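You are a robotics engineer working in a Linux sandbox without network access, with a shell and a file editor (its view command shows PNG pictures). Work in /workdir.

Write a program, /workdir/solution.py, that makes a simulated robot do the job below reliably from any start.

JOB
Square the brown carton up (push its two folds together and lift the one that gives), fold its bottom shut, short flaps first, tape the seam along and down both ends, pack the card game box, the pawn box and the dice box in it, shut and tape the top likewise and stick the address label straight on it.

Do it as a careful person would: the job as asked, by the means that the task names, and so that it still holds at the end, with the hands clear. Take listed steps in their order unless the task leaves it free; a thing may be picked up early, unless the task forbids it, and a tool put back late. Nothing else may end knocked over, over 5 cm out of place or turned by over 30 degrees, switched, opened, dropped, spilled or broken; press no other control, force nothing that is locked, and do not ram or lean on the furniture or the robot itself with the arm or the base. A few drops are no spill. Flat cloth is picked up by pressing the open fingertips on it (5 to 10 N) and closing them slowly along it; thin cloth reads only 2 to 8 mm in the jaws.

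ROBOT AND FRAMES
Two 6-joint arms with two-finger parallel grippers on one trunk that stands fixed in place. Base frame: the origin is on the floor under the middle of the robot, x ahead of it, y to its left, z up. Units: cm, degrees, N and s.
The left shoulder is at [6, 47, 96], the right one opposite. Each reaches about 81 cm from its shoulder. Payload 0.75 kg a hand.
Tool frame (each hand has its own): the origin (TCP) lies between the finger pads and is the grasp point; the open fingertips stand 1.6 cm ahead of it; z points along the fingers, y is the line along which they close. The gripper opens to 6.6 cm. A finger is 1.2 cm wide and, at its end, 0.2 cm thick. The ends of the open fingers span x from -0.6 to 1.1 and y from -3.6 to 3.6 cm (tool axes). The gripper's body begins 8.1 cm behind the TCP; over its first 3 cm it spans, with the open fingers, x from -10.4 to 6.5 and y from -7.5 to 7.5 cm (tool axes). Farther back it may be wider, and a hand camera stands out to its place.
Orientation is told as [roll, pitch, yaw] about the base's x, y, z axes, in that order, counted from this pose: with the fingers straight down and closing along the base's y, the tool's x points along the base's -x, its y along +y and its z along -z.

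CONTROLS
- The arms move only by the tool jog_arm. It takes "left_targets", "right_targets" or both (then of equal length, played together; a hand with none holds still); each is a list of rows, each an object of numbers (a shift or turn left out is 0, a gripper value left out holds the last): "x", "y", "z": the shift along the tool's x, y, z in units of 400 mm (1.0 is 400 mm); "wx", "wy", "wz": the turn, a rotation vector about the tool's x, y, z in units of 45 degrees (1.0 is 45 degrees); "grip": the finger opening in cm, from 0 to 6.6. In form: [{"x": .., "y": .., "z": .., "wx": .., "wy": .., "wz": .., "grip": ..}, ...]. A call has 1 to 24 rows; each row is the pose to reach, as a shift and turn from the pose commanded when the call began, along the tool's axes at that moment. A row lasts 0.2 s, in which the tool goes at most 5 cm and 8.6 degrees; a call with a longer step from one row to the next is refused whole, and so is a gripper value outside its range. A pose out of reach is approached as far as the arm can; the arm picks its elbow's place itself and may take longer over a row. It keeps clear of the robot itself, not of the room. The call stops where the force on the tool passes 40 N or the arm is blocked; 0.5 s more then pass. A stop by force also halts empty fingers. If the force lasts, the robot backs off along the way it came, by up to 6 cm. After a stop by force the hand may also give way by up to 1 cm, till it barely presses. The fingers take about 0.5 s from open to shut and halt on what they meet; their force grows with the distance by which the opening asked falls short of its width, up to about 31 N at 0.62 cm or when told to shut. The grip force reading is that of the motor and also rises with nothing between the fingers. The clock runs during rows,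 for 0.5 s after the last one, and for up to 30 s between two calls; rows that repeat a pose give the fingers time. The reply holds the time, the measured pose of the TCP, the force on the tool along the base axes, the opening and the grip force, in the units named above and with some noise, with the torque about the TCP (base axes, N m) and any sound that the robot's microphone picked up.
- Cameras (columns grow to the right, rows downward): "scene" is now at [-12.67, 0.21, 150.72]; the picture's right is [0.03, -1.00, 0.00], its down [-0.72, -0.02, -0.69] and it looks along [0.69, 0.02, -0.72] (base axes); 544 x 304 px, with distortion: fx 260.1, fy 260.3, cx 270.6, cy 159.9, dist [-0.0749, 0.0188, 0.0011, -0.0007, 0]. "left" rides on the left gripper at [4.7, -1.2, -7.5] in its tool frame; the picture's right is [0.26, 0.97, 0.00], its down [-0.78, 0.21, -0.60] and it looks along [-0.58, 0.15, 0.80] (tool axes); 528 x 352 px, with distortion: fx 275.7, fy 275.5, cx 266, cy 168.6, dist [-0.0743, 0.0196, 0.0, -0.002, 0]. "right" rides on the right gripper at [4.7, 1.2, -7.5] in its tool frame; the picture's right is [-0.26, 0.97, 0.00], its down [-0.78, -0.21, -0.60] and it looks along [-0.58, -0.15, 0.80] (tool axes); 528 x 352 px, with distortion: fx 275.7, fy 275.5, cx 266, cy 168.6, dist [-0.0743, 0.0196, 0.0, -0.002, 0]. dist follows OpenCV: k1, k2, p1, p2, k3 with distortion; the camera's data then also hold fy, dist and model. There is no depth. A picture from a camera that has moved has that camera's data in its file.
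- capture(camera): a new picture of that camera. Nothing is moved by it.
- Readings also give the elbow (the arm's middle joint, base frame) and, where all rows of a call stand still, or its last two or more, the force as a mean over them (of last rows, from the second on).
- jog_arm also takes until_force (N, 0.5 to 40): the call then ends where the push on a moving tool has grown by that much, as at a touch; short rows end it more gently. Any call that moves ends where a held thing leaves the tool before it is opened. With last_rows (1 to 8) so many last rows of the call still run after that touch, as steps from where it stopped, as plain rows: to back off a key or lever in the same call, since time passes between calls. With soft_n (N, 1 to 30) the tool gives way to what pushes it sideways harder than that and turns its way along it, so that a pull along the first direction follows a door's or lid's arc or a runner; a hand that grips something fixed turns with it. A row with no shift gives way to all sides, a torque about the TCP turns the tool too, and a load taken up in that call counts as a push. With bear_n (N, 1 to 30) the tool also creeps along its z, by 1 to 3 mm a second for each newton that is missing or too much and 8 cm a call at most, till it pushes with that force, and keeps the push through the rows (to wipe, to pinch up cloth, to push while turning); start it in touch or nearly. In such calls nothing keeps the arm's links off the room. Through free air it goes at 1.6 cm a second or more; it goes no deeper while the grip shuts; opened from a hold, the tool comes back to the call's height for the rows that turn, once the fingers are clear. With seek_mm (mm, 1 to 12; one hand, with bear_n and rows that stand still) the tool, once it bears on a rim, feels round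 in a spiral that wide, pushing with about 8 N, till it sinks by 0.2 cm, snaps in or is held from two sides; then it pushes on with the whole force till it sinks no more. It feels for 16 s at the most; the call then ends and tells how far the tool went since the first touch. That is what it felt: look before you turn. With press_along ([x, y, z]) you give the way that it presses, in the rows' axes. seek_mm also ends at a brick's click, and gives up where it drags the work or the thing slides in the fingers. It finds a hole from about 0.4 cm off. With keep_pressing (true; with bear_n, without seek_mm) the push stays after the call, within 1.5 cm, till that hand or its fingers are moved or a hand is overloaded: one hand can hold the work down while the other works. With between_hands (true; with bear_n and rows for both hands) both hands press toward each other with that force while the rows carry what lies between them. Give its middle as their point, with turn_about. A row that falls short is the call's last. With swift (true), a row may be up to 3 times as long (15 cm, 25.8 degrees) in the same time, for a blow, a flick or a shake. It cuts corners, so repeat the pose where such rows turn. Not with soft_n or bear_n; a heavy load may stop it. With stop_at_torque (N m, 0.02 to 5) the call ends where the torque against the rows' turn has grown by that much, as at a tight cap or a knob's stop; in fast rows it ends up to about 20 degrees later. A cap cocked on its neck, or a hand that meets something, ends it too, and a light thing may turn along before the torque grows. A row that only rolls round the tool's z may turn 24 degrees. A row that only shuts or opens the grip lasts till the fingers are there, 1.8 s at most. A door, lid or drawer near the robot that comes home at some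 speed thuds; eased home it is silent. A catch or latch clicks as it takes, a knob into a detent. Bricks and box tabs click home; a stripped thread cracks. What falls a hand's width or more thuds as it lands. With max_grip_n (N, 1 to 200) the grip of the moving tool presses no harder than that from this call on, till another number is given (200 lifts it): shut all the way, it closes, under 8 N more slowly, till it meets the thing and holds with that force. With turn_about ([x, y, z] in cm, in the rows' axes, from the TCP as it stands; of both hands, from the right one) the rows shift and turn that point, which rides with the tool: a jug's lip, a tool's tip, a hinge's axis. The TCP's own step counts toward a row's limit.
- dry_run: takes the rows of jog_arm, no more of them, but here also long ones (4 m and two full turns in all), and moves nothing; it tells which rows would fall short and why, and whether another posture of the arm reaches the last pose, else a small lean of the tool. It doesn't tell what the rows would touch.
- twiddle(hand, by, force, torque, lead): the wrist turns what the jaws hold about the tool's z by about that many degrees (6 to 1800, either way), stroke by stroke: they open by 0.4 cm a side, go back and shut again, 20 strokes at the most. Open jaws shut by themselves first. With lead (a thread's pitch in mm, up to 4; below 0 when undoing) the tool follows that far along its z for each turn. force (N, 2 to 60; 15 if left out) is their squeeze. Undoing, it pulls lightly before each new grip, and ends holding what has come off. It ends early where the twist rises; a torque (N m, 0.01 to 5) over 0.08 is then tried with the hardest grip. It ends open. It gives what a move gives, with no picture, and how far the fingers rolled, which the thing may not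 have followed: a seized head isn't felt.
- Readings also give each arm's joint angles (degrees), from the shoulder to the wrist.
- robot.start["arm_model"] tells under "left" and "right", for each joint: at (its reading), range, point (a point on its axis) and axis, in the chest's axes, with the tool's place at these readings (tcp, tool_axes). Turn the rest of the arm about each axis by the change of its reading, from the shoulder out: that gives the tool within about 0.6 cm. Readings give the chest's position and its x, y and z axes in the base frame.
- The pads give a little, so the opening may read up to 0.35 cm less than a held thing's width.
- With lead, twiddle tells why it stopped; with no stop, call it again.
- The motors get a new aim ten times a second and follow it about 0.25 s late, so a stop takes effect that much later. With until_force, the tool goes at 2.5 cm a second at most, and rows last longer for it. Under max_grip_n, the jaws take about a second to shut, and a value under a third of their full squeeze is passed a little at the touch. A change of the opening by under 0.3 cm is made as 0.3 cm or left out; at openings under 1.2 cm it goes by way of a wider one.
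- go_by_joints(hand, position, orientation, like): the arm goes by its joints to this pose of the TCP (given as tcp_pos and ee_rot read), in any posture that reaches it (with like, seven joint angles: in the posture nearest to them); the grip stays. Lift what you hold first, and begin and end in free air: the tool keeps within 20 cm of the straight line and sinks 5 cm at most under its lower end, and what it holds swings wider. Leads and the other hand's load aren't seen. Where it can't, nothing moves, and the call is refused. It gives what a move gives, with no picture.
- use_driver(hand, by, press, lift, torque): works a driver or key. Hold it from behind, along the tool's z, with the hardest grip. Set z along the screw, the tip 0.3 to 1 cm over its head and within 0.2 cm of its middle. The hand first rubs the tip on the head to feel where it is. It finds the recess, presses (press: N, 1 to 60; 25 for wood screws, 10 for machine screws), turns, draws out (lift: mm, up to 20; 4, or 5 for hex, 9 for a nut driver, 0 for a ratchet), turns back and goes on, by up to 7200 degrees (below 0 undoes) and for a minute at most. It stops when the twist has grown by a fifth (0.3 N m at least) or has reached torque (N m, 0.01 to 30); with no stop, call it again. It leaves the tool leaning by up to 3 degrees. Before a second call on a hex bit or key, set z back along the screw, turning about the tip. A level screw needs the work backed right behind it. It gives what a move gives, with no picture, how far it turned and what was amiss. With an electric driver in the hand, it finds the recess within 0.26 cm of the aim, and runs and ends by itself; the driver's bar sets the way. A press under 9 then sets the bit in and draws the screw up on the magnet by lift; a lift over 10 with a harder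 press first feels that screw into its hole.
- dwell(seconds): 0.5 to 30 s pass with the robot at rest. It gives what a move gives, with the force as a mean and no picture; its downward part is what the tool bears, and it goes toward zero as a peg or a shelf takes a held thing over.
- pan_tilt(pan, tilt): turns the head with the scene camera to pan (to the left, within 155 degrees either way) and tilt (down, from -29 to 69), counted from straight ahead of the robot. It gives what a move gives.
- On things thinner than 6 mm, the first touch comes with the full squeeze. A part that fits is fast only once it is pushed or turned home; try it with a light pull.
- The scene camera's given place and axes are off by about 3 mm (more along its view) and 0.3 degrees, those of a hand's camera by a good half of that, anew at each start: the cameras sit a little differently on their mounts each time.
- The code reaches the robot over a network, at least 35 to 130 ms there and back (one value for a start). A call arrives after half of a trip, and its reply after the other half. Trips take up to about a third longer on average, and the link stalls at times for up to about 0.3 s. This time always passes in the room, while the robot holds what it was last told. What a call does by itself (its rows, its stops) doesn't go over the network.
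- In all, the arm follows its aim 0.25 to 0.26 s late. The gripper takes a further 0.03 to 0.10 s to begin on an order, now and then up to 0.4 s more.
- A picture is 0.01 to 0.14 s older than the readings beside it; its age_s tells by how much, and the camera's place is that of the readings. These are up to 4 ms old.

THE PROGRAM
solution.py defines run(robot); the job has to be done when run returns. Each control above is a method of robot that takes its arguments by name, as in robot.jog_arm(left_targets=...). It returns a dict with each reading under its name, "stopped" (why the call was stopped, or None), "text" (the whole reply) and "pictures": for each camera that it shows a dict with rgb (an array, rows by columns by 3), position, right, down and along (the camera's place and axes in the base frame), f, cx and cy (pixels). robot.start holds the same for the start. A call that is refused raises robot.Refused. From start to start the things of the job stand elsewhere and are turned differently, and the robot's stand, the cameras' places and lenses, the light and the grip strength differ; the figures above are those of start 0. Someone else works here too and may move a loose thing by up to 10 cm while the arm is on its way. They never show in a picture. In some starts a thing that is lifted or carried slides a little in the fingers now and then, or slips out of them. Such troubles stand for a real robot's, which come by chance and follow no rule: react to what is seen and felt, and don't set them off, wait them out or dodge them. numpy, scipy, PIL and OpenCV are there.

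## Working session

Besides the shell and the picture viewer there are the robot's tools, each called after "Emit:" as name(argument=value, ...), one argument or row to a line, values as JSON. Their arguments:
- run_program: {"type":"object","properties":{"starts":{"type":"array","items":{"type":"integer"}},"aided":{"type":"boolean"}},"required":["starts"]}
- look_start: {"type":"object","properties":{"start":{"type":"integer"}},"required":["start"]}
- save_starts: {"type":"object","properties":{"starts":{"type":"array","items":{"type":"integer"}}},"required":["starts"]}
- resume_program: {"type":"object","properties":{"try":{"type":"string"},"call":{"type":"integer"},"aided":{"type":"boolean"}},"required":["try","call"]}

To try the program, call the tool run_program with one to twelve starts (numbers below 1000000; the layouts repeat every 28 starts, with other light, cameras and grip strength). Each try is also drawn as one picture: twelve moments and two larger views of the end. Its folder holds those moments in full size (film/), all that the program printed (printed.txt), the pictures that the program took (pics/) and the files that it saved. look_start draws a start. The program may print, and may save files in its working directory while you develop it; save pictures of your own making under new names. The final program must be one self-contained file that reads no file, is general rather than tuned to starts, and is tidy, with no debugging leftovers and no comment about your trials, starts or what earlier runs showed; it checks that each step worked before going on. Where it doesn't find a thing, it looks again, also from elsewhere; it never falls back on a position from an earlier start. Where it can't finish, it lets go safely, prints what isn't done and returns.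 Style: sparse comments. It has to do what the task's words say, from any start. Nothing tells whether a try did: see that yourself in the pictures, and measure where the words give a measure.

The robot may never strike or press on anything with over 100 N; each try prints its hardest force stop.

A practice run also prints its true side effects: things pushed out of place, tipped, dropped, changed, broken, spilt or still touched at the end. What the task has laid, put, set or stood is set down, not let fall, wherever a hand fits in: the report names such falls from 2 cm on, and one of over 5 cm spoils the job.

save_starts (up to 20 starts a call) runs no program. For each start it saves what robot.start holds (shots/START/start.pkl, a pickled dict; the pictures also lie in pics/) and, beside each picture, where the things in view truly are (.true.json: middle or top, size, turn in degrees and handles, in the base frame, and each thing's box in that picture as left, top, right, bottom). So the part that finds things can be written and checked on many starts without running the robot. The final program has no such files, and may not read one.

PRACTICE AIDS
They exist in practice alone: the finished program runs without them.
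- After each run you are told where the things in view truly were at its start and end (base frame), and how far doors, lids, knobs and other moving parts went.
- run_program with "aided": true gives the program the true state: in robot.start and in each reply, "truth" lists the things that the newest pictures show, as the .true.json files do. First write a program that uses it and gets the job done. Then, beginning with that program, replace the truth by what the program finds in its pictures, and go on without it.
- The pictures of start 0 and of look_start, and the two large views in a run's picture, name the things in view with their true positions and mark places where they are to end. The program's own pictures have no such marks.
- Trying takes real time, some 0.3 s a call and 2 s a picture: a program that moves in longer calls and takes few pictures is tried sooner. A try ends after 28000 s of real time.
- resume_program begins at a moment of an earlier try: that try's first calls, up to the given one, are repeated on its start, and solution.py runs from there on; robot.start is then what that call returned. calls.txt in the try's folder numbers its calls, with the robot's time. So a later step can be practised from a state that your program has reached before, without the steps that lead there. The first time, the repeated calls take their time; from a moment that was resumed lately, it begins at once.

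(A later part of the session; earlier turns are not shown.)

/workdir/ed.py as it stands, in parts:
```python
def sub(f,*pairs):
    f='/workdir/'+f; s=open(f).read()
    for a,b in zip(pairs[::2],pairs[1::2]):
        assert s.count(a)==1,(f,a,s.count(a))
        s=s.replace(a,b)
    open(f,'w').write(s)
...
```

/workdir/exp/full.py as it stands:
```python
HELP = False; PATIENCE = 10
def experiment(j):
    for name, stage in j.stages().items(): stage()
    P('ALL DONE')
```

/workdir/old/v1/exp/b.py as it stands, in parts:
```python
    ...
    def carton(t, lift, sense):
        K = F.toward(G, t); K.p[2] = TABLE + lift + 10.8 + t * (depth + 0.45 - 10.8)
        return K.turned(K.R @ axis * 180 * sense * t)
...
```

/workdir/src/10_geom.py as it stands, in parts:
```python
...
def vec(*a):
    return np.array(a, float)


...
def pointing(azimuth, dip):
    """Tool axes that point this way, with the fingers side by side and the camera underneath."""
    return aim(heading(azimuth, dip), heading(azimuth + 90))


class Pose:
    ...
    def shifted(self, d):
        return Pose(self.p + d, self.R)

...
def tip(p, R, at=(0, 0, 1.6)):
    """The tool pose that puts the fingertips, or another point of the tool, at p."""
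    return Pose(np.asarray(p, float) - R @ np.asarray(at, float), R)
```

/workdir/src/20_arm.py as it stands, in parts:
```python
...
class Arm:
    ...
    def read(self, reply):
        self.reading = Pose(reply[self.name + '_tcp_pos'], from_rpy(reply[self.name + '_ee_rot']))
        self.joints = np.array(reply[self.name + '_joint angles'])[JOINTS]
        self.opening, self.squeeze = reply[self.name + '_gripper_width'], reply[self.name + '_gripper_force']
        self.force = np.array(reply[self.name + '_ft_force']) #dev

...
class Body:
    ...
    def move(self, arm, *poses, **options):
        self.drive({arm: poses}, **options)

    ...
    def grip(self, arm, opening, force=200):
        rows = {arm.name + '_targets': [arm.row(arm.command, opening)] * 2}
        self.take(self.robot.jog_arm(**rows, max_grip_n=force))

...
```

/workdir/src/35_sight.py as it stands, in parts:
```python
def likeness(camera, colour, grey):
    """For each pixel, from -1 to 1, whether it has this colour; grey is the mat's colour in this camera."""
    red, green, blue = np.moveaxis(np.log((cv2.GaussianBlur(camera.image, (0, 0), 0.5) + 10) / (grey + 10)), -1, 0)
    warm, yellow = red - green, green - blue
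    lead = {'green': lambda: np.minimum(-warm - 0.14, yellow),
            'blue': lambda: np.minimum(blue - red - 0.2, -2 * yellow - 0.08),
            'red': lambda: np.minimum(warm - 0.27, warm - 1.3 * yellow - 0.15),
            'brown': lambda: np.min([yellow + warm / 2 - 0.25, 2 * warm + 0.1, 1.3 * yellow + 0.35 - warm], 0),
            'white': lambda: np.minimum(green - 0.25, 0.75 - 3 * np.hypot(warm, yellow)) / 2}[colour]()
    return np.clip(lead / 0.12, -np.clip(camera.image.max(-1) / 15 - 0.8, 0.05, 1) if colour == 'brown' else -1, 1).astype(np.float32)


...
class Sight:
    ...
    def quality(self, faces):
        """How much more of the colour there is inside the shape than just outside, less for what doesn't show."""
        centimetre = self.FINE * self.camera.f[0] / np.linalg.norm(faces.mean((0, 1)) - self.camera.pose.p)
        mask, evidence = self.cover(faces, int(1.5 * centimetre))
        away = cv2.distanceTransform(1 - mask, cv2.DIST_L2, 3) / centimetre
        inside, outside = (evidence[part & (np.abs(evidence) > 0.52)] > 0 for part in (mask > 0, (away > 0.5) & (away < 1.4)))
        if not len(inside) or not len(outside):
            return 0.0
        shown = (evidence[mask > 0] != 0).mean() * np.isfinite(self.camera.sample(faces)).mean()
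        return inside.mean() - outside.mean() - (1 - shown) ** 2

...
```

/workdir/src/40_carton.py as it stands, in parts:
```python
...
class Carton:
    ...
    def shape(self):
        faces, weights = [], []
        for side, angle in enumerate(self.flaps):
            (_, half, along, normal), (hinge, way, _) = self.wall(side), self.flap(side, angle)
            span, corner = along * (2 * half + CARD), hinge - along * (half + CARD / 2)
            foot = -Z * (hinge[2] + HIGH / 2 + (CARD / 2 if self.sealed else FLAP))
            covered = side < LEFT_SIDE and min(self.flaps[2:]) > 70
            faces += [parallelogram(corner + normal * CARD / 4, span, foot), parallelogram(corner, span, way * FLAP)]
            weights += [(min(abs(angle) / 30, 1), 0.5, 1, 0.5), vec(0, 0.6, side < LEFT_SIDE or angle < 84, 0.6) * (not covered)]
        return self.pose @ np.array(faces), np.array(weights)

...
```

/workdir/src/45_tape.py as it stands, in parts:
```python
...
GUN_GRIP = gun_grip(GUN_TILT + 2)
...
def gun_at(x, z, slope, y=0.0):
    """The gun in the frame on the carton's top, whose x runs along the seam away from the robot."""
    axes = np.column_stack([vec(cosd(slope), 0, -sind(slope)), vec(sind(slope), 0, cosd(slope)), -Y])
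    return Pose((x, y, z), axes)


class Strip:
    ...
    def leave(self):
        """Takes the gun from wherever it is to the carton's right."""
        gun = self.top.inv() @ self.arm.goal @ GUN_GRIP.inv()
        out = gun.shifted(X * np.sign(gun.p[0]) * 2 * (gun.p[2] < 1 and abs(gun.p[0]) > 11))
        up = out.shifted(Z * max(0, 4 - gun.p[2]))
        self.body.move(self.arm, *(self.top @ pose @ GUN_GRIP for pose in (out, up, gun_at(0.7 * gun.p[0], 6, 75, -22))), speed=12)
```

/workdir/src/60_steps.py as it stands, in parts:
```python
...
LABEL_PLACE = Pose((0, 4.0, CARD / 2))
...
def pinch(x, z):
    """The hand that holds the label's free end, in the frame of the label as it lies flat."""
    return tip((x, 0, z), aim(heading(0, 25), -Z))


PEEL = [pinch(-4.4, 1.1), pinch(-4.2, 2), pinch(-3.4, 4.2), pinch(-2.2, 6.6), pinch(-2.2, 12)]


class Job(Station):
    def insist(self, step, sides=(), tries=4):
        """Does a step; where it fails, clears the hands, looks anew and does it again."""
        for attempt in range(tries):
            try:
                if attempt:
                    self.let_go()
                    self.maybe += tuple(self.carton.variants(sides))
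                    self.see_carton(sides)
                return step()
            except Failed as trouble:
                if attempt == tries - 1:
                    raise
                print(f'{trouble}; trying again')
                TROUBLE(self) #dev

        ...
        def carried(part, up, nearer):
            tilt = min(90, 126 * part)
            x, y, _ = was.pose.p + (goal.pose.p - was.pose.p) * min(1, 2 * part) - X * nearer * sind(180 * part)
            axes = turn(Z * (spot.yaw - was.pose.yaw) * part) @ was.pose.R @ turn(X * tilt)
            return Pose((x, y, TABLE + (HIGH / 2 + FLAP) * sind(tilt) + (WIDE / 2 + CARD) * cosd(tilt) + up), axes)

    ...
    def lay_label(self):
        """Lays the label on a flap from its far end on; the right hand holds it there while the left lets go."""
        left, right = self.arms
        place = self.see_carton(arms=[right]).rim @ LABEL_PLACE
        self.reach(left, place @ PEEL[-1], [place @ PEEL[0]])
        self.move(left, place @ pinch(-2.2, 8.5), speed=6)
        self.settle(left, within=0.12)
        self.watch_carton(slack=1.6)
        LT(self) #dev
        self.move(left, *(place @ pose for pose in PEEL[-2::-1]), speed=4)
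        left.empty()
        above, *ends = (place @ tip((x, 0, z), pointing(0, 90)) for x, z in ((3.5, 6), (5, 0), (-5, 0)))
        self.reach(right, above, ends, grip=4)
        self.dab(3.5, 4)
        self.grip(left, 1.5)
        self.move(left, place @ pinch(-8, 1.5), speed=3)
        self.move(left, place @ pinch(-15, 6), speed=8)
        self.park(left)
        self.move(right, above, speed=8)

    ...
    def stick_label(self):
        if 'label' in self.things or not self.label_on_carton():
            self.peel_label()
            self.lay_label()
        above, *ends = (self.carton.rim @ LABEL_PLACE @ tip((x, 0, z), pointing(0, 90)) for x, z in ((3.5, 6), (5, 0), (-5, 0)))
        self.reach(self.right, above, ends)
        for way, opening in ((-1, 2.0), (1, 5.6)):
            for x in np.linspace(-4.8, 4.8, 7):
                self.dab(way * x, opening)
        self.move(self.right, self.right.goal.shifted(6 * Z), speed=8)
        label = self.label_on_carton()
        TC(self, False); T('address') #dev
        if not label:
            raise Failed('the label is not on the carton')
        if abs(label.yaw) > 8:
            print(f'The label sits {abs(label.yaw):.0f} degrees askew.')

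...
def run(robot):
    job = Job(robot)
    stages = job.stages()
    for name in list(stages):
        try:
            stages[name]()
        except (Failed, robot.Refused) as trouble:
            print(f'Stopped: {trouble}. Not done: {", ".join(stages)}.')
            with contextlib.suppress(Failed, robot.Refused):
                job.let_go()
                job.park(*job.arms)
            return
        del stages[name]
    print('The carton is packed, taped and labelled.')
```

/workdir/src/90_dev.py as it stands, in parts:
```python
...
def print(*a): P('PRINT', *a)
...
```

```bash
cd /workdir && sed -n 59,260p src/60_steps.py | grep -v "^$\|#dev$"
```

```text
            touch = vec(-2.5, LONG / 2 + 0.3 + off, 1.1 * sind(tilt) + angle / 90 + up)
            return base(angle) @ tip(touch, axes, (-0.55, 0, 1.6))
        def lift(angle, off=0.0, up=0.0):
            tilt = np.interp(angle, (30, 70, 100, 150), (3.5, 10, 10, 4))
            touch = vec(-2.5, 6.5 - LONG / 2 - WIDE * cosd(angle) - off, 2 * CARD + WIDE * sind(angle) + up)
            return base(angle) @ tip(touch, from_rpy((tilt, 0, 0)), (0, 3.3, 1.6))
        def press(angle, squeeze, up=0.0):
            self.drive({left: [stop(min(angle, 88), lean)], right: [lift(angle, up=up)]}, speed=2 + angle / 20,
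                       push={left: -squeeze * across - 3.5 * Z * (angle < 20), right: squeeze * across})
            if self.closed_in(-across) > 2.2:
                raise Failed('the fold slipped off the fingers')
        def stops(lean):
            return [stop(0, lean, -3, 6), stop(0, lean, 1.6, 1), *(stop(angle, lean) for angle in (0, 45, 60, 75, 88)),
                    stop(88, lean, 4, 1), stop(88, lean, 5, 7)]
        lean = min(itertools.product((0, 15, 30), range(0, 31, 5)),
                   key=lambda lean: sum(lean) / 4 + self.effort(left, stops(lean), 'carton', *BOXES))
        self.reach(right, lift(first, 1, 7), [lift(angle) for angle in (first, 45, 90, 135)], grip=6.6)
        self.reach(left, stop(0, lean, -3, 6), stops(lean), grip=0)
        self.watch_carton()
        self.drive({left: [stop(0, lean, -3, 1.1), stop(0, lean, 1.6, 1.1), stop(0, lean, 1.2, 0.3)],
                    right: [lift(first, 1, 3), lift(first, 1, 1), lift(first, 0.8, -0.15)]}, speed=5)
        self.move(left, stop(0, lean, 0.9), speed=2, push={left: -3.5 * Z})
        press(first, force, up=-0.15)
        for angle, squeeze in ((8, force), (15, force), (30, 9), (45, 7), (60, 5), (75, 4), (88, 4)):
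            if angle > first:
                press(angle, squeeze)
        self.expect(Carton.lying(base(88), 100))
        self.drive({left: [stop(88, lean, 4, 1)], right: [lift(100, up=0.4)]}, speed=5, push={right: 2 * across - 8 * Z})
        self.move(left, stop(88, lean, 5, 7))
        self.park(left)
        self.move(right, *(lift(angle, up=0.6) for angle in (110, 120, 128, 136)), speed=6, push={right: 1.5 * across - 6 * Z})
        self.take(self.robot.dwell(seconds=8))
        self.move(right, *(lift(angle, up=0.6) for angle in (120, 105, 95)), speed=8)
        self.move(right, *(lift(angle, up=0.8) for angle in (85, 75)), lift(70, 1, 5), speed=3)
        self.expect(Carton.lying(base(88), 80))
        if self.see_carton().angle < 66:
            raise Failed('the carton has sprung back')
    def stand_up(self, spot):
        """Stands the lying tube on its far end, by the upper long flap of the near one."""
        if self.carton.upright:
            return
        arm, was = self.right, self.carton.other_end()
        goal = Carton.standing(*spot.p[:2], spot.yaw, was.angle)
        hinge, along, normal = was.flap(RIGHT_SIDE, 0)
        def carried(part, up, nearer):
            tilt = min(90, 126 * part)
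            x, y, _ = was.pose.p + (goal.pose.p - was.pose.p) * min(1, 2 * part) - X * nearer * sind(180 * part)
            axes = turn(Z * (spot.yaw - was.pose.yaw) * part) @ was.pose.R @ turn(X * tilt)
            return Pose((x, y, TABLE + (HIGH / 2 + FLAP) * sind(tilt) + (WIDE / 2 + CARD) * cosd(tilt) + up), axes)
        def way(slant, nearer):
            grip = tip(hinge + along * 5.5 + X * sind(slant), aim(X * sind(slant) - along * cosd(slant), -normal))
            return [was.pose @ grip.shifted(along * back) for back in (7, 0)] + [
                carried(part, up, nearer) @ grip for part, up in ((0, 2.5), *((k / 7, 6) for k in range(1, 7)), (1, 2), (1, 0))]
        poses = arm.easiest(way(slant, nearer) for slant in (10, 20, 0) for nearer in (0, 4, 8))
        self.reach(arm, poses[0], poses[1:], grip=4)
        self.watch_carton()
        self.move(arm, poses[1], speed=6)
        self.seize(arm, 'carton', 0.1, 0.7)
        self.expect(goal, self.carton)
        arm.load = (0.08, 10 * Z)
        self.move(arm, *poses[2:-1], speed=8)
        arm.load = (0.0, np.zeros(3))
        self.move(arm, poses[-1], speed=3)
        self.release(arm, 4)
        self.move(arm, poses[-1].shifted(5 * Z), speed=8)
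        if not self.see_carton().upright:
            raise Failed('the carton has not stayed up')
    def swivel(self, spot, slack=1):
        """Brings the standing carton to the spot and turns it, by a long flap that doesn't lean away from the arm."""
        arm = self.right
        def hand(pose, back=0.0, up=0.0):
            side = RIGHT_SIDE if was.flaps[RIGHT_SIDE] < 20 else LEFT_SIDE
            hinge, along, _ = was.flap(side, min(was.flaps[side], 46))
            return pose @ tip(vec(0, *hinge[1:]) + along * (5.5 + back) + up * Z, aim(-along, Y))
        for _ in range(4):
            was = self.carton
            goal = Carton.standing(*spot.p[:2], spot.yaw, was.angle, was.flaps, was.sealed)
            miss = goal.pose.minus(was.pose)
            if abs(miss[2]) < 5 * slack and np.linalg.norm(miss[3:]) < 1 + slack:
                return
            way = [hand(was.pose.toward(goal.pose, t), up=1.5) for t in np.linspace(0, 1, 7)]
            way = arm.either_way([hand(was.pose, 5), hand(was.pose), *way, hand(goal.pose), hand(goal.pose, 5)])
            opening = 4 if min(was.flaps[2:]) < 35 else 3
            self.reach(arm, way[0], way[1:], grip=opening)
            self.watch_carton()
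            self.move(arm, way[1], speed=8)
            self.seize(arm, 'carton', 0.1, 0.7)
            self.expect(goal, *([was] if abs(miss[2]) > 45 else []))
            self.move(arm, *way[2:-2], speed=8)
            self.move(arm, way[-2], speed=3)
            self.release(arm, opening)
            self.move(arm, way[-1], speed=8)
            self.see_carton()
        raise Failed('the carton could not be turned')
    def fold_short_flaps(self):
        """Both at once and with the pads' edges, a little toward the sharp corners, which also squares the tube."""
        self.swivel(self.spot(-60))
        carton = self.carton
        def hand(arm, angle, off=0.0, up=0.0):
            side, squared = NEAR_END if arm is self.left else FAR_END, np.interp(angle, (0, 30), (carton.angle, 90))
            hinge, along, normal = Carton(Pose(), squared).flap(side, angle)
            _, _, slant, outward = Carton(Pose(), squared).wall(side)
            dip = np.interp(angle, (0, 20, 35, 50, 70, 90, 130), (55, 70, 73, 67, 57, 55, 63))
            dip = min(dip, 65) if arm is self.left else dip
            touch = hinge + along * lever(angle) + normal * (CARD / 2 + off) + up * Z
            touch += slant * arm.side * np.clip(0.075 * (90 - carton.angle), -1.3, 1.3)
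            return carton.pose @ tip(touch, aim(-outward * cosd(dip) - Z * sind(dip), Z), (0, -gap(angle) / 2, 1.6))
        for arm in (self.right, self.left):
            self.reach(arm, hand(arm, 0, 3, 3), [hand(arm, angle) for angle in (0, 20, 35, 60, 90, 118)], grip=gap(0))
        self.watch_carton()
        self.drive({arm: [hand(arm, 0, 1)] for arm in self.arms}, speed=8)
        for angle, inward, down in ((8, 1.5, 0), (20, 3, 0.5), (35, 4, 2), (50, 3.5, 3), (70, 2, 4), (90, 0, 5), (118, -1, 5)):
            self.drive({arm: [hand(arm, angle)] for arm in self.arms}, speed=4, grip=gap(angle), firm=True,
                       push={arm: carton.pose.R @ vec(arm.side * inward, 0, -down) for arm in self.arms})
            if angle == 35:
                self.carton = Carton(carton.pose, 90, np.maximum(carton.flaps, (35, 35, 0, 0)), carton.sealed)
                if abs(self.watch_carton(slack=3).angle - 90) > 25:
                    raise Failed('the carton is giving way sideways')
        self.drive({arm: [hand(arm, 90), hand(arm, 70), hand(arm, 70, 3, 3)] for arm in self.arms}, speed=6)
        self.carton.flaps[:2] = 60
        if min(self.see_carton(ENDS).flaps[:2]) < 35:
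            raise Failed('a short flap is still up')
    def crease(self, side):
        """Squeezes a short flap against its wall until it stays below the rim."""
        self.swivel(self.spot(-60), 2.2)
        arm, carton = self.right, self.carton
        middle, _, slant, normal = carton.wall(side)
        def hand(up):
            return carton.rim @ tip(middle - 1.7 * normal + 2 * slant + up * Z, pointing(180 - carton.angle, 76))
        self.reach(arm, hand(9.5), [hand(-4.1)], grip=6.6)
        self.watch_carton()
        self.move(arm, hand(-4.1), speed=7)
        self.grip(arm, 2.0)
        self.take(self.robot.dwell(seconds=10))
        if arm.squeeze < 0.8:
            raise Failed('the fingers missed a short flap')
        self.grip(arm, 6.6)
        self.move(arm, hand(9.5), speed=10)
        carton.flaps[side] = 94
        self.see_carton()
    def fold_long_flaps(self):
        """Folds both at once with the shut fingers; the left hand then holds them down."""
        self.swivel(self.spot(-32), 1 if max(self.carton.flaps[2:]) < 20 else 3.5)
        sides, rest = dict(zip(self.arms, LONG_SIDES)), dict(zip(self.arms, self.carton.flaps[2:]))
        def hand(arm, angle, off=0.0, up=0.0):
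            hinge, along, normal = self.carton.flap(sides[arm], max(angle, rest[arm] - 15))
            hinge[0] = -1.5 - arm.side * np.interp(angle, (50, 90), (0, 2))
            touch = hinge + along * lever(angle) + normal * (CARD + off) + up * Z
            return self.carton.pose @ tip(touch, aim(heading(-50, 45) if arm is self.left else heading(90, 48), Y))
        def push(arm, angle):
            force = np.interp(angle - rest[arm], (0, 8, 20, 35, 90), (0, 2.2, 4.5, 5.6, 6.5))
            return -force * self.carton.pose.R @ self.carton.flap(sides[arm], angle)[2]
        for arm in (self.right, self.left):
            self.reach(arm, hand(arm, 0, 3, 4), [hand(arm, angle) for angle in (0, 35, 70, 90)], grip=0)
        self.watch_carton()
        self.drive({arm: [hand(arm, 0, 2.5, 1), hand(arm, 0, 1)] for arm in self.arms}, speed=8)
        for angle in (8, 20, 35, 50, 70, 90):
            self.drive({arm: [hand(arm, angle)] for arm in self.arms}, speed=4, firm=True,
                       push={arm: push(arm, angle) for arm in self.arms})
            self.carton.flaps[2:] = np.maximum(self.carton.flaps[2:], angle)
            if angle == 35 and max(rest.values()) < 35:
                self.carton = self.watch_carton(LONG_SIDES, slack=4)
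                if min(self.carton.flaps[2:]) < 15:
                    raise Jammed('a long flap is stuck against a short one')
        self.carton = self.watch_carton(slack=3)
        # One finger stays on the left flap while the other comes down on the right one.
        for axes, force in ((aim(heading(-50, 45), Y), 6.5), (pointing(-45, 45), 12)):
            self.hold(self.carton.rim @ tip((-3, 2.6, 0.2), axes, (0.55, 3.3, 1.6)), force, grip=6.6)
        self.move(self.right, self.right.goal.shifted(self.carton.pose.R @ vec(0, -4, 5)), speed=8)
        if (self.see_carton(LONG_SIDES, [self.right]).flaps[2:] < (40, 64)).any():
            raise Failed('a long flap has sprung up')
        self.carton.flaps[2:] = 90
    def hold(self, pose, force=12, **options):
        self.move(self.left, pose, speed=5, push={self.left: -force * Z}, **options)
```

```bash
cd /workdir && python3 - <<'E'
exec(open('ed.py').read())
import re
s=open('src/10_geom.py').read(); s=re.sub(r"    def rays\(self, pixels\):\n(        .*\n)+\n","",s); open('src/10_geom.py','w').write(s)
sub('src/35_sight.py', "    return np.clip(lead / 0.12, -np.clip(camera.image.max(-1) / 15 - 0.8, 0.05, 1) if colour == 'brown' else -1, 1).astype(np.float32)",
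 "    lit = np.clip(camera.image.max(-1) / 15 - 0.8, 0.05, 1) if colour == 'brown' else 1\n    return np.clip(lead / 0.12, -lit, 1).astype(np.float32)",
 "        inside, outside = (evidence[part & (np.abs(evidence) > 0.52)] > 0 for part in (mask > 0, (away > 0.5) & (away < 1.4)))",
 "        plain, ring = np.abs(evidence) > 0.52, (away > 0.5) & (away < 1.4)\n        inside, outside = evidence[plain & (mask > 0)] > 0, evidence[plain & ring] > 0")
sub('src/40_carton.py', "0.5, 1, 0.5), vec(0, 0.6,", "0.5, 1, 0.5),\n                        vec(0, 0.6,")
sub('src/45_tape.py', """        self.body.move(self.arm, *(self.top @ pose @ GUN_GRIP for pose in (out, up, gun_at(0.7 * gun.p[0], 6, 75, -22))), speed=12)""",
"""        aside = gun_at(0.7 * gun.p[0], 6, 75, -22)
        self.body.move(self.arm, *(self.top @ pose @ GUN_GRIP for pose in (out, up, aside)), speed=12)""")
sub('src/60_steps.py', "(110, 120, 128, 136)), speed=6, push=", "(110, 120, 128, 136)), speed=6,\n                  push=",
"""            return [was.pose @ grip.shifted(along * back) for back in (7, 0)] + [
                carried(part, up, nearer) @ grip for part, up in ((0, 2.5), *((k / 7, 6) for k in range(1, 7)), (1, 2), (1, 0))]""",
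"""            stages = (0, 2.5), *((k / 7, 6) for k in range(1, 7)), (1, 2), (1, 0)
            return [*(was.pose @ grip.shifted(along * back) for back in (7, 0)),
                    *(carried(part, up, nearer) @ grip for part, up in stages)]""",
"""        above, *ends = (place @ tip((x, 0, z), pointing(0, 90)) for x, z in ((3.5, 6), (5, 0), (-5, 0)))""",
"""        above, *ends = (place @ pose for pose in OVER_LABEL)""",
"""        above, *ends = (self.carton.rim @ LABEL_PLACE @ tip((x, 0, z), pointing(0, 90)) for x, z in ((3.5, 6), (5, 0), (-5, 0)))""",
"""        above, *ends = (self.carton.rim @ LABEL_PLACE @ pose for pose in OVER_LABEL)""",
"pinch(-2.2, 12)]\n", "pinch(-2.2, 12)]\nOVER_LABEL = [tip((x, 0, z), pointing(0, 90)) for x, z in ((3.5, 6), (5, 0), (-5, 0))]\n",
"            except Failed as trouble:\n                if attempt == tries - 1:", "            except (Failed, self.robot.Refused) as trouble:\n                if attempt == tries - 1:",
"        except (Failed, robot.Refused) as trouble:\n            print(f'Stopped", "        except Exception as trouble:\n            print(f'Stopped")
E
grep -n "set(\|in {" src/[1-8]*.py | head; ./mk exp/full.py && timeout 575 ./dryall 1 7 12 15 16 17 18 19 2>&1 | grep -v "^1[0-9][0-9] right\|finger finger fold_long" | tail -20
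```

```text
== 1 shift 6 lean (0, 20) gun (0, 0) gun (0, 0) gun (0, 0) gun (0, 0) 
== 7 shift 11.83 lean (0, 0) gun (0, 0) gun (0, 0) gun (0, 0) gun (0, 0) 
== 12 shift 15.21 lean (15, 0) gun (0, 3) gun (0, 3) gun (0, 3) gun (0, 3) 
== 15 shift 15.44 lean (0, 0) gun (0, 0) gun (0, 0) gun (0, 0) gun (0, 0) 
== 16 shift 12.96 lean (0, 0) gun (0, 0) gun (0, 0) gun (0, 0) gun (0, 0) 
== 17 shift 8.2 lean (0, 0) gun (0, 0) gun (0, 0) gun (0, 0) gun (0, 0) 
33 left pawn box 1.1 cam insist square_up press
== 18 shift 6 lean (0, 25) gun (0, 0) gun (0, 0) gun (0, 0) gun (0, 0) 
== 19 shift 16.49 lean (0, 0) gun (4, 0) gun (4, 0) gun (4, 0) gun (4, 0) 
```

Emit:
run_program(
  starts=[29,35,40,43,44,45,46,47],
  aided=true,
)

```text
start 29: the program ran to its end; ended at 899 s after 547 calls; force stops 0; side effects: none; picture: runs/083_start29/film.png
truly, at the start (base frame, cm): card game box middle [38.9, 5.6, 77.0], turned -77.0 degrees; brown carton inside top [44.1, -12.8, 84.2], turned -104.0 degrees; pawn box middle [52.5, 20.9, 77.4], turned 122.0 degrees; dice box middle [47.3, 14.3, 76.9], turned -101.0 degrees; address label middle [65.8, 10.1, 83.4], turned -104.0 degrees; brown carton left bottom flap middle [40.7, -8.8, 76.7], turned to 0.0 degrees (shut 90.0, open 0.0); brown carton front bottom flap middle [39.6, -11.6, 76.1], turned to 0.0 degrees (shut 90.0, open 0.0); brown carton back bottom flap middle [35.7, -27.1, 77.0], turned to 0.0 degrees (shut 90.0, open 0.0); brown carton left wall middle [49.2, -10.9, 76.7], turned to 2.0 degrees (shut 90.0, open 0.0); packing board middle [48.4, -22.1, 75.4], turned -104.0 degrees; brown carton back wall middle [44.5, -29.4, 77.0], turned to 178.0 degrees (shut 90.0, open 0.0); brown carton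 left top flap middle [57.7, -13.1, 76.7], turned to 0.0 degrees (shut 90.0, open 0.0); brown carton front top flap middle [57.3, -16.1, 76.1], turned to 0.0 degrees (shut 90.0, open 0.0); brown carton back top flap middle [53.4, -31.6, 77.0], turned to 0.0 degrees (shut 90.0, open 0.0); label feeder middle [68.4, 9.5, 79.6], turned -104.0 degrees
truly, at the end (base frame, cm): brown carton middle [37.7, -20.3, 81.1], turned 150.0 degrees; address label middle [43.6, -10.1, 86.4], turned -119.0 degrees; blue tape gun middle [41.1, -53.1, 78.8], turned -6.0 degrees; brown carton front top flap middle [39.8, -16.8, 86.2], turned to 90.2 degrees (shut 90.0, open 0.0)
truly, parts that move: brown carton left bottom flap turns from 90 (shut) to 0 (open) degrees: 0 at the start, 0 to 157 on the way, 89.8 at the end; brown carton front bottom flap turns from 90 (shut) to 0 (open) degrees: 0 at the start, 0 to 90.4 on the way, 90.1 at the end; brown carton back bottom flap turns from 90 (shut) to 0 (open) degrees: 0 at the start, -2.5 to 90.4 on the way, 90.1 at the end; brown carton left wall turns from 90 (shut) to 0 (open) degrees: 2 at the start, 2 to 135 on the way, 92.1 at the end; brown carton back wall turns from 90 (shut) to 0 (open) degrees: 178 at the start, 45 to 178 on the way, 87.9 at the end; brown carton left top flap turns from 90 (shut) to 0 (open) degrees: 0 at the start, 0 to 155.6 on the way, 94.4 at the end; brown carton front top flap turns from 90 (shut) to 0 (open) degrees: 0 at the start, -3.9 to 90.3 on the way, 90.2 at the end; brown carton back top flap turns from 90 (shut) to 0 (open) degrees: 0 at the start, -0.8 to 90.4 on the way, 90.4 at the end

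start 35: the program ran to its end; ended at 976 s after 570 calls; force stops 0; side effects: none; picture: runs/083_start35/film.png
truly, at the start (base frame, cm): brown carton middle [45.6, -5.2, 76.1], turned -84.0 degrees; card game box middle [30.2, 16.4, 77.0], turned 118.0 degrees; brown carton inside top [41.1, -5.6, 84.2], turned -84.0 degrees; pawn box middle [55.9, 10.7, 77.4], turned -96.0 degrees; dice box middle [30.1, 27.5, 76.9], turned -127.0 degrees; address label middle [53.9, 23.3, 83.4], turned -84.0 degrees; brown carton left bottom flap middle [36.6, -3.0, 76.7], turned to 0.0 degrees (shut 90.0, open 0.0); brown carton front bottom flap middle [36.5, -6.0, 76.1], turned to 0.0 degrees (shut 90.0, open 0.0); label feeder middle [56.4, 23.5, 79.6], turned -84.0 degrees; brown carton back bottom flap middle [38.0, -22.0, 77.0], turned to 0.0 degrees (shut 90.0, open 0.0); brown carton left wall middle [45.3, -2.2, 76.7], turned to 2.0 degrees (shut 90.0, open 0.0); packing board middle [48.3, -12.9, 75.4], turned -84.0 degrees; brown carton back wall middle [47.1, -21.1, 77.0], turned to 178.0 degrees (shut 90.0, open 0.0); brown carton left top flap middle [54.0, -1.3, 76.7], turned to 0.0 degrees (shut 90.0, open 0.0); brown carton front top flap middle [54.7, -4.3, 76.1], turned to 0.0 degrees (shut 90.0, open 0.0); brown carton back top flap middle [56.2, -20.2, 77.0], turned to 0.0 degrees (shut 90.0, open 0.0)
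truly, at the end (base frame, cm): brown carton middle [38.7, -19.8, 81.1], turned 147.0 degrees; address label middle [45.1, -9.8, 86.4], turned -122.0 degrees; blue tape gun middle [52.0, -44.4, 78.8], turned 18.0 degrees
truly, parts that move: brown carton left bottom flap turns from 90 (shut) to 0 (open) degrees: 0 at the start, 0 to 159.6 on the way, 89.8 at the end; brown carton front bottom flap turns from 90 (shut) to 0 (open) degrees: 0 at the start, 0 to 90.5 on the way, 90.1 at the end; brown carton back bottom flap turns from 90 (shut) to 0 (open) degrees: 0 at the start, -2.2 to 90.5 on the way, 90.1 at the end; brown carton left wall turns from 90 (shut) to 0 (open) degrees: 2 at the start, 2 to 135 on the way, 92.1 at the end; brown carton back wall turns from 90 (shut) to 0 (open) degrees: 178 at the start, 45 to 178 on the way, 87.9 at the end; brown carton left top flap turns from 90 (shut) to 0 (open) degrees: 0 at the start, 0 to 157.1 on the way, 95.4 at the end; brown carton front top flap turns from 90 (shut) to 0 (open) degrees: 0 at the start, -4 to 90.5 on the way, 90.3 at the end; brown carton back top flap turns from 90 (shut) to 0 (open) degrees: 0 at the start, -1.7 to 90.4 on the way, 90.4 at the end

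start 40: the program ran to its end; ended at 1002 s after 608 calls; force stops 0; side effects: none; picture: runs/083_start40/film.png
truly, at the start (base frame, cm): brown carton middle [49.2, -1.8, 76.1], turned -100.0 degrees; card game box middle [39.0, 18.5, 77.0], turned 134.0 degrees; brown carton inside top [44.8, -1.1, 84.2], turned -100.0 degrees; pawn box middle [62.6, 11.6, 77.4], turned 72.0 degrees; dice box middle [42.9, 33.7, 76.9], turned 110.0 degrees; address label middle [64.7, 23.4, 83.4], turned -100.0 degrees; brown carton back bottom flap middle [37.4, -16.0, 77.0], turned to 0.0 degrees (shut 90.0, open 0.0); brown carton front bottom flap middle [40.2, -0.3, 76.1], turned to 0.0 degrees (shut 90.0, open 0.0); brown carton left bottom flap middle [41.1, 2.6, 76.7], turned to 0.0 degrees (shut 90.0, open 0.0); brown carton back wall middle [46.4, -17.6, 77.0], turned to 178.0 degrees (shut 90.0, open 0.0); brown carton left wall middle [49.7, 1.1, 76.7], turned to 2.0 degrees (shut 90.0, open 0.0); packing board middle [49.8, -10.0, 75.4], turned -100.0 degrees; brown carton back top flap middle [55.4, -19.1, 77.0], turned to 0.0 degrees (shut 90.0, open 0.0); brown carton front top flap middle [58.2, -3.4, 76.1], turned to 0.0 degrees (shut 90.0, open 0.0); brown carton left top flap middle [58.3, -0.4, 76.7], turned to 0.0 degrees (shut 90.0, open 0.0); label feeder middle [67.3, 22.9, 79.6], turned -100.0 degrees
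truly, at the end (base frame, cm): brown carton middle [37.6, -20.9, 81.1], turned 147.0 degrees; address label middle [44.0, -11.4, 86.4], turned -123.0 degrees; blue tape gun middle [44.7, -41.2, 78.8], turned 0.0 degrees; brown carton front top flap middle [39.8, -17.5, 86.2], turned to 90.3 degrees (shut 90.0, open 0.0)
truly, parts that move: brown carton back bottom flap turns from 90 (shut) to 0 (open) degrees: 0 at the start, -2.6 to 90.5 on the way, 90.1 at the end; brown carton front bottom flap turns from 90 (shut) to 0 (open) degrees: 0 at the start, 0 to 90.4 on the way, 90 at the end; brown carton left bottom flap turns from 90 (shut) to 0 (open) degrees: 0 at the start, 0 to 159.2 on the way, 89.8 at the end; brown carton back wall turns from 90 (shut) to 0 (open) degrees: 178 at the start, 45 to 178 on the way, 87.9 at the end; brown carton left wall turns from 90 (shut) to 0 (open) degrees: 2 at the start, 2 to 135 on the way, 92 at the end; brown carton back top flap turns from 90 (shut) to 0 (open) degrees: 0 at the start, -1.1 to 90.4 on the way, 90.4 at the end; brown carton front top flap turns from 90 (shut) to 0 (open) degrees: 0 at the start, -4.3 to 90.4 on the way, 90.3 at the end; brown carton left top flap turns from 90 (shut) to 0 (open) degrees: 0 at the start, 0 to 158 on the way, 96 at the end

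start 43: the program ran to its end; ended at 947 s after 565 calls; force stops 0; side effects: none; picture: runs/083_start43/film.png
truly, at the start (base frame, cm): brown carton middle [44.2, -1.5, 76.1], turned -80.0 degrees; card game box middle [30.9, 13.9, 77.0], turned -77.0 degrees; brown carton inside top [39.8, -2.3, 84.2], turned -80.0 degrees; pawn box middle [39.7, 26.7, 77.4], turned -65.0 degrees; dice box middle [28.3, 30.5, 76.9], turned 56.0 degrees; address label middle [50.4, 27.4, 83.4], turned -80.0 degrees; brown carton left bottom flap middle [35.1, -0.1, 76.7], turned to 0.0 degrees (shut 90.0, open 0.0); brown carton front bottom flap middle [35.2, -3.1, 76.1], turned to 0.0 degrees (shut 90.0, open 0.0); brown carton back bottom flap middle [37.9, -18.8, 77.0], turned to 0.0 degrees (shut 90.0, open 0.0); brown carton left wall middle [43.7, 1.4, 76.7], turned to 2.0 degrees (shut 90.0, open 0.0); packing board middle [47.5, -9.1, 75.4], turned -80.0 degrees; brown carton back wall middle [46.9, -17.3, 77.0], turned to 178.0 degrees (shut 90.0, open 0.0); label feeder middle [52.9, 27.9, 79.6], turned -80.0 degrees; brown carton left top flap middle [52.3, 2.9, 76.7], turned to 0.0 degrees (shut 90.0, open 0.0); brown carton front top flap middle [53.2, 0.0, 76.1], turned to 0.0 degrees (shut 90.0, open 0.0); brown carton back top flap middle [55.9, -15.7, 77.0], turned to 0.0 degrees (shut 90.0, open 0.0)
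truly, at the end (base frame, cm): brown carton middle [38.3, -19.6, 81.1], turned 146.0 degrees; address label middle [45.3, -9.8, 86.4], turned -124.0 degrees; blue tape gun middle [53.0, -40.4, 78.8], turned 21.0 degrees; brown carton front top flap middle [40.6, -16.2, 86.2], turned to 90.4 degrees (shut 90.0, open 0.0)
truly, parts that move: brown carton left bottom flap turns from 90 (shut) to 0 (open) degrees: 0 at the start, 0 to 159.5 on the way, 89.9 at the end; brown carton front bottom flap turns from 90 (shut) to 0 (open) degrees: 0 at the start, 0 to 90.4 on the way, 90.1 at the end; brown carton back bottom flap turns from 90 (shut) to 0 (open) degrees: 0 at the start, -2.5 to 90.5 on the way, 90.1 at the end; brown carton left wall turns from 90 (shut) to 0 (open) degrees: 2 at the start, 2 to 135 on the way, 92.1 at the end; brown carton back wall turns from 90 (shut) to 0 (open) degrees: 178 at the start, 45 to 178 on the way, 87.9 at the end; brown carton left top flap turns from 90 (shut) to 0 (open) degrees: 0 at the start, 0 to 156.3 on the way, 94.8 at the end; brown carton front top flap turns from 90 (shut) to 0 (open) degrees: 0 at the start, -4.2 to 90.5 on the way, 90.4 at the end; brown carton back top flap turns from 90 (shut) to 0 (open) degrees: 0 at the start, -2.4 to 90.4 on the way, 90.3 at the end

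start 44: the program ran to its end; ended at 997 s after 583 calls; force stops 0; side effects: none; picture: runs/083_start44/film.png
truly, at the start (base frame, cm): brown carton middle [46.7, -4.0, 76.1], turned -85.0 degrees; card game box middle [30.7, 20.9, 77.0], turned -25.0 degrees; brown carton inside top [42.3, -4.4, 84.2], turned -85.0 degrees; pawn box middle [44.0, 22.4, 77.4], turned -165.0 degrees; dice box middle [35.4, 32.2, 76.7], turned 123.0 degrees; address label middle [55.2, 24.3, 83.4], turned -85.0 degrees; brown carton front bottom flap middle [37.6, -4.8, 76.1], turned to 0.0 degrees (shut 90.0, open 0.0); brown carton left bottom flap middle [37.7, -1.8, 76.7], turned to 0.0 degrees (shut 90.0, open 0.0); brown carton back bottom flap middle [39.0, -20.8, 77.0], turned to 0.0 degrees (shut 90.0, open 0.0); brown carton left wall middle [46.4, -1.0, 76.7], turned to 2.0 degrees (shut 90.0, open 0.0); packing board middle [49.4, -11.8, 75.4], turned -85.0 degrees; brown carton back wall middle [48.1, -20.0, 77.0], turned to 178.0 degrees (shut 90.0, open 0.0); brown carton left top flap middle [55.1, -0.3, 76.7], turned to 0.0 degrees (shut 90.0, open 0.0); brown carton front top flap middle [55.8, -3.2, 76.1], turned to 0.0 degrees (shut 90.0, open 0.0); label feeder middle [57.8, 24.6, 79.6], turned -85.0 degrees; brown carton back top flap middle [57.2, -19.1, 77.0], turned to 0.0 degrees (shut 90.0, open 0.0)
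truly, at the end (base frame, cm): brown carton middle [38.2, -20.2, 81.1], turned 150.0 degrees; address label middle [44.3, -9.9, 86.4], turned -119.0 degrees; blue tape gun middle [52.1, -43.3, 78.8], turned 16.0 degrees
truly, parts that move: brown carton front bottom flap turns from 90 (shut) to 0 (open) degrees: 0 at the start, 0 to 90.4 on the way, 90 at the end; brown carton left bottom flap turns from 90 (shut) to 0 (open) degrees: 0 at the start, 0 to 159.8 on the way, 89.7 at the end; brown carton back bottom flap turns from 90 (shut) to 0 (open) degrees: 0 at the start, -2.4 to 90.5 on the way, 90 at the end; brown carton left wall turns from 90 (shut) to 0 (open) degrees: 2 at the start, 2 to 135 on the way, 92 at the end; brown carton back wall turns from 90 (shut) to 0 (open) degrees: 178 at the start, 45 to 178 on the way, 88 at the end; brown carton left top flap turns from 90 (shut) to 0 (open) degrees: 0 at the start, 0 to 157.5 on the way, 95.6 at the end; brown carton front top flap turns from 90 (shut) to 0 (open) degrees: 0 at the start, -4.5 to 90.5 on the way, 90.3 at the end; brown carton back top flap turns from 90 (shut) to 0 (open) degrees: 0 at the start, -1.7 to 90.4 on the way, 90.4 at the end

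start 45: the program ran to its end; ended at 294 s after 142 calls; force stops 1, the hardest at 43 N; side effects: swap carton right bottom is still touched; picture: runs/083_start45/film.png
truly, at the start (base frame, cm): brown carton middle [44.6, -8.8, 76.1], turned -84.0 degrees; card game box middle [34.2, 7.5, 77.0], turned 129.0 degrees; brown carton inside top [40.1, -9.3, 84.2], turned -84.0 degrees; pawn box middle [44.9, 8.9, 77.4], turned -167.0 degrees; dice box middle [29.0, 18.1, 76.9], turned 44.0 degrees; address label middle [52.7, 19.7, 83.4], turned -84.0 degrees; brown carton left bottom flap middle [35.6, -6.7, 76.7], turned to 0.0 degrees (shut 90.0, open 0.0); brown carton front bottom flap middle [35.5, -9.7, 76.1], turned to 0.0 degrees (shut 90.0, open 0.0); brown carton back bottom flap middle [37.1, -25.6, 77.0], turned to 0.0 degrees (shut 90.0, open 0.0); brown carton left wall middle [44.3, -5.8, 76.7], turned to 2.0 degrees (shut 90.0, open 0.0); brown carton back wall middle [46.2, -24.7, 77.0], turned to 178.0 degrees (shut 90.0, open 0.0); packing board middle [47.4, -16.6, 75.4], turned -84.0 degrees; brown carton left top flap middle [53.0, -4.9, 76.7], turned to 0.0 degrees (shut 90.0, open 0.0); label feeder middle [55.3, 19.9, 79.6], turned -84.0 degrees; brown carton front top flap middle [53.6, -7.9, 76.1], turned to 0.0 degrees (shut 90.0, open 0.0); brown carton back top flap middle [55.3, -23.8, 77.0], turned to 0.0 degrees (shut 90.0, open 0.0)
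truly, at the end (base frame, cm): brown carton middle [52.3, -14.1, 89.0], turned 120.0 degrees; card game box middle [34.2, 7.5, 77.0], turned 129.0 degrees; brown carton inside top [45.2, -18.2, 93.5], turned 120.0 degrees; pawn box middle [44.9, 8.9, 77.4], turned -167.0 degrees; dice box middle [29.0, 18.1, 76.9], turned 44.0 degrees; address label middle [52.7, 19.7, 83.4], turned -84.0 degrees; brown carton right bottom flap middle [39.9, -9.3, 97.6], turned to 16.5 degrees (shut 90.0, open 0.0); brown carton left bottom flap middle [49.1, -24.5, 95.9], turned to 57.4 degrees (shut 90.0, open 0.0); brown carton front bottom flap middle [52.3, -14.1, 98.2], turned to 0.3 degrees (shut 90.0, open 0.0); brown carton back bottom flap middle [37.8, -21.8, 98.2], turned to -0.6 degrees (shut 90.0, open 0.0); brown carton right wall middle [39.4, -8.3, 89.0], turned to 87.3 degrees (shut 90.0, open 0.0); brown carton left wall middle [50.7, -27.6, 89.0], turned to 87.3 degrees (shut 90.0, open 0.0); brown carton back wall middle [37.8, -21.7, 89.0], turned to 92.7 degrees (shut 90.0, open 0.0); brown carton right top flap middle [39.4, -8.3, 80.3], turned to 0.0 degrees (shut 90.0, open 0.0); brown carton left top flap middle [50.7, -27.6, 80.3], turned to -0.0 degrees (shut 90.0, open 0.0); brown carton front top flap middle [52.2, -14.1, 79.9], turned to 0.7 degrees (shut 90.0, open 0.0)
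truly, parts that move: brown carton left bottom flap turns from 90 (shut) to 0 (open) degrees: 0 at the start, 0 to 104.2 on the way, 57.4 at the end; brown carton front bottom flap turns from 90 (shut) to 0 (open) degrees: 0 at the start, -1.7 to 1.3 on the way, 0.3 at the end; brown carton back bottom flap turns from 90 (shut) to 0 (open) degrees: 0 at the start, -2.8 to 0.5 on the way, -0.6 at the end; brown carton left wall turns from 90 (shut) to 0 (open) degrees: 2 at the start, 2 to 135 on the way, 87.3 at the end; brown carton back wall turns from 90 (shut) to 0 (open) degrees: 178 at the start, 45 to 178 on the way, 92.7 at the end; brown carton left top flap turns from 90 (shut) to 0 (open) degrees: 0 at the start, 0 to 0 on the way, -0 at the end; brown carton front top flap turns from 90 (shut) to 0 (open) degrees: 0 at the start, 0 to 1.1 on the way, 0.7 at the end; brown carton back top flap turns from 90 (shut) to 0 (open) degrees: 0 at the start, -0.6 to 0.9 on the way, 0.9 at the end

start 46: the program ran to its end; ended at 1073 s after 639 calls; force stops 0; side effects: none; picture: runs/083_start46/film.png
truly, at the start (base frame, cm): card game box middle [42.5, 4.5, 77.0], turned -122.0 degrees; brown carton inside top [45.3, -15.1, 84.2], turned -98.0 degrees; pawn box middle [53.1, 19.2, 77.4], turned 13.0 degrees; dice box middle [40.4, 19.2, 76.9], turned -101.0 degrees; address label middle [64.5, 9.9, 83.4], turned -98.0 degrees; brown carton back bottom flap middle [38.4, -30.2, 77.0], turned to 0.0 degrees (shut 90.0, open 0.0); brown carton front bottom flap middle [40.7, -14.4, 76.1], turned to 0.0 degrees (shut 90.0, open 0.0); brown carton left bottom flap middle [41.5, -11.5, 76.7], turned to 0.0 degrees (shut 90.0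, open 0.0); brown carton back wall middle [47.4, -31.5, 77.0], turned to 178.0 degrees (shut 90.0, open 0.0); packing board middle [50.5, -23.9, 75.4], turned -98.0 degrees; brown carton left wall middle [50.1, -12.7, 76.7], turned to 2.0 degrees (shut 90.0, open 0.0); brown carton back top flap middle [56.4, -32.8, 77.0], turned to 0.0 degrees (shut 90.0, open 0.0); brown carton front top flap middle [58.7, -17.0, 76.1], turned to 0.0 degrees (shut 90.0, open 0.0); brown carton left top flap middle [58.8, -14.0, 76.7], turned to 0.0 degrees (shut 90.0, open 0.0); blue tape gun middle [45.4, -55.1, 78.8], turned 2.0 degrees; label feeder middle [67.1, 9.6, 79.6], turned -98.0 degrees
truly, at the end (base frame, cm): brown carton middle [38.5, -20.4, 81.1], turned 148.0 degrees; address label middle [44.8, -10.1, 86.4], turned -122.0 degrees; blue tape gun middle [47.1, -55.4, 78.8], turned 1.0 degrees; brown carton front top flap middle [40.6, -16.9, 86.2], turned to 90.3 degrees (shut 90.0, open 0.0)
truly, parts that move: brown carton back bottom flap turns from 90 (shut) to 0 (open) degrees: 0 at the start, -2.6 to 90.4 on the way, 90 at the end; brown carton front bottom flap turns from 90 (shut) to 0 (open) degrees: 0 at the start, 0 to 90.4 on the way, 90 at the end; brown carton left bottom flap turns from 90 (shut) to 0 (open) degrees: 0 at the start, 0 to 156.7 on the way, 89.8 at the end; brown carton back wall turns from 90 (shut) to 0 (open) degrees: 178 at the start, 45 to 178 on the way, 87.9 at the end; brown carton left wall turns from 90 (shut) to 0 (open) degrees: 2 at the start, 2 to 135 on the way, 92.1 at the end; brown carton back top flap turns from 90 (shut) to 0 (open) degrees: 0 at the start, -1.4 to 90.4 on the way, 90.4 at the end; brown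 carton front top flap turns from 90 (shut) to 0 (open) degrees: 0 at the start, -4.2 to 90.5 on the way, 90.3 at the end; brown carton left top flap turns from 90 (shut) to 0 (open) degrees: 0 at the start, 0 to 155.1 on the way, 94 at the end

start 47: the program ran to its end; ended at 1186 s after 723 calls; force stops 0; side effects: none; picture: runs/083_start47/film.png
truly, at the start (base frame, cm): brown carton middle [48.1, -0.5, 76.1], turned -91.0 degrees; card game box middle [37.9, 17.2, 77.0], turned -88.0 degrees; brown carton inside top [43.6, -0.4, 84.2], turned -91.0 degrees; pawn box middle [49.5, 28.3, 77.4], turned -63.0 degrees; dice box middle [35.3, 30.3, 76.9], turned 22.0 degrees; address label middle [59.6, 26.7, 83.4], turned -91.0 degrees; brown carton back bottom flap middle [38.6, -16.3, 77.0], turned to 0.0 degrees (shut 90.0, open 0.0); brown carton front bottom flap middle [38.9, -0.3, 76.1], turned to 0.0 degrees (shut 90.0, open 0.0); brown carton left bottom flap middle [39.4, 2.7, 76.7], turned to 0.0 degrees (shut 90.0, open 0.0); brown carton back wall middle [47.7, -16.5, 77.0], turned to 178.0 degrees (shut 90.0, open 0.0); packing board middle [49.9, -8.6, 75.4], turned -91.0 degrees; brown carton left wall middle [48.1, 2.5, 76.7], turned to 2.0 degrees (shut 90.0, open 0.0); brown carton back top flap middle [56.9, -16.7, 77.0], turned to 0.0 degrees (shut 90.0, open 0.0); brown carton front top flap middle [57.2, -0.7, 76.1], turned to 0.0 degrees (shut 90.0, open 0.0); brown carton left top flap middle [56.9, 2.3, 76.7], turned to 0.0 degrees (shut 90.0, open 0.0); label feeder middle [62.2, 26.7, 79.6], turned -91.0 degrees
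truly, at the end (base frame, cm): brown carton middle [38.0, -20.2, 81.1], turned 147.0 degrees; address label middle [44.4, -10.5, 86.4], turned -123.0 degrees; blue tape gun middle [51.2, -39.9, 78.8], turned 5.0 degrees; brown carton front top flap middle [40.2, -16.8, 86.2], turned to 90.3 degrees (shut 90.0, open 0.0)
truly, parts that move: brown carton back bottom flap turns from 90 (shut) to 0 (open) degrees: 0 at the start, -2.4 to 90.4 on the way, 90.1 at the end; brown carton front bottom flap turns from 90 (shut) to 0 (open) degrees: 0 at the start, 0 to 90.4 on the way, 90 at the end; brown carton left bottom flap turns from 90 (shut) to 0 (open) degrees: 0 at the start, 0 to 156.6 on the way, 89.8 at the end; brown carton back wall turns from 90 (shut) to 0 (open) degrees: 178 at the start, 45 to 178 on the way, 87.9 at the end; brown carton left wall turns from 90 (shut) to 0 (open) degrees: 2 at the start, 2 to 135 on the way, 92.1 at the end; brown carton back top flap turns from 90 (shut) to 0 (open) degrees: 0 at the start, -1 to 90.5 on the way, 90.4 at the end; brown carton front top flap turns from 90 (shut) to 0 (open) degrees: 0 at the start, -4.3 to 90.4 on the way, 90.3 at the end; brown carton left top flap turns from 90 (shut) to 0 (open) degrees: 0 at the start, 0 to 155.9 on the way, 94.6 at the end
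```

```bash
cd /workdir && ./lqq 083 | grep -v " near f5.4 y0.4 [^ ]* [^ ]* [^ ]*$\|^\[18\] see.*err\| gun (\|see tape gun q0.[89]\|^\[[56][0-9]\] see\| relay right" | cut -c1-200
```

```text
runs/083_start29
[71] see [42.1 -14.3 89] yaw -58.0 th 92.4 [66 60 0 0] q0.94 err [-0.4 -0.5] 2.7 th+2 [0 -4 0 -0]
[73] see [42.1 -14.3 89] yaw -58.0 th 92.4 [66 60 0 0] q0.94 err [-0.4 -0.5] 2.7 th+2 [0 -4 0 -0]
[388] crease 2.02 1.9
[469] SOUND heard: snap, rip
[547] ALL DONE
lowest carton quality 0.72
runs/083_start35
[84] see [42.3 -13.4 89] yaw -57.5 th 92.4 [94 57 0 0] q0.91 err [-0.5 -0.2] 3.3 th+2 [-3 -8 0 0]
[401] crease 1.95 1.9
[433] see [42.5 -15.1 81.2] yaw -28.7 th 92.4 [94 94 90 90] q0.84 err [-0.4 -0.3] 2.5 th+0 [-1 -3 -0 -0]
[564] ALL DONE
lowest carton quality 0.69
runs/083_start40
[357] PRINT the dice box slipped out of the fingers; trying again
[357] at pack put_in pick move drive play check_holds
[366] inside 0
[368] inside 0
[370] see dice box q0.97 err [-0.1 -0.6] 2 
[600] see label q1.00 err [-0.2 -0.5] 0 
[600] ALL DONE
lowest carton quality 0.7
runs/083_start43
[561] ALL DONE
lowest carton quality 0.63
runs/083_start44
[76] crease 1.96 1.2
[492] SOUND heard: rip, snap, rip
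[492] near f5.4 y1.3 (-12.7,0.2,-1.2) (-12.8,0.1,-1.4)R (-12.7,-0.5,-4.8) (-12.6,-0.8,-5.6) (-12.7,-1.5,-3.3) (-12.7,-1.5,-3.3) (-12.6,-1.6,-6.1) (-12.7,-1.8,-6.4) (-12.4
[578] ALL DONE
lowest carton quality 0.65
runs/083_start45
[67] STOPPED jog_arm stopped in row 4 (left hand): the force on the tool passed its limit at 43 N (the readings are from after the stop); the commanded pose is now the me
[67] PRINT stopped in row 4 (left hand): the force on the tool passed its limit at 43 N (the readings are from after the stop); the commanded pose is now the measured one
[67] at fold_short_flaps drive play
[93] PRINT the carton has moved; trying again
[93] at fold_short_flaps watch_carton
[117] PRINT the carton has moved; trying again
[117] at fold_short_flaps watch_carton
[142] Traceback (most recent call last):
@run @experiment @close_end @insist @fold_short_flaps @watch_carton <run_path>.Failed: the carton has moved
lowest carton quality 0.86
runs/083_start46
[176] near f5.4 y-0.5 (-12.5,-0.4,-1.0) (-12.6,-0.3,-1.4)R (-12.4,-0.3,-4.1)R
[243] PRINT the card game box slipped out of the fingers; trying again
[243] at pack put_in relay pick move drive play check_holds
[252] inside 0
[254] inside 0
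[269] PRINT the card game box slipped out of the fingers; trying again
[269] at pack put_in relay put move drive play check_holds
[278] inside 0
[280] inside 0
[293] PRINT the card game box has moved; trying again
[293] at pack put_in pick confirm
[635] ALL DONE
lowest carton quality 0.72
runs/083_start47
[181] PRINT the tape has not stuck all along; trying again
[181] at seal tape lay_tape run stick
[582] SOUND heard: snap, rip
[582] far f4.8 y-1.6 (-18.9,1.2,3.4)S (12.7,2.3,-5.1) (12.7,2.6,-5.2) (12.8,2.7,-5.3) (12.8,2.2,-5.2) (12.7,1.6,-5.3) (12.6,1.7,-5.4)R (12.7,1.2,-2.5)S
[625] near f5.4 y-2.7 (-13.0,0.7,-1.1) (-12.9,0.7,-1.2)R (-12.8,1.1,-4.1)R
[712] ALL DONE
lowest carton quality 0.69
```

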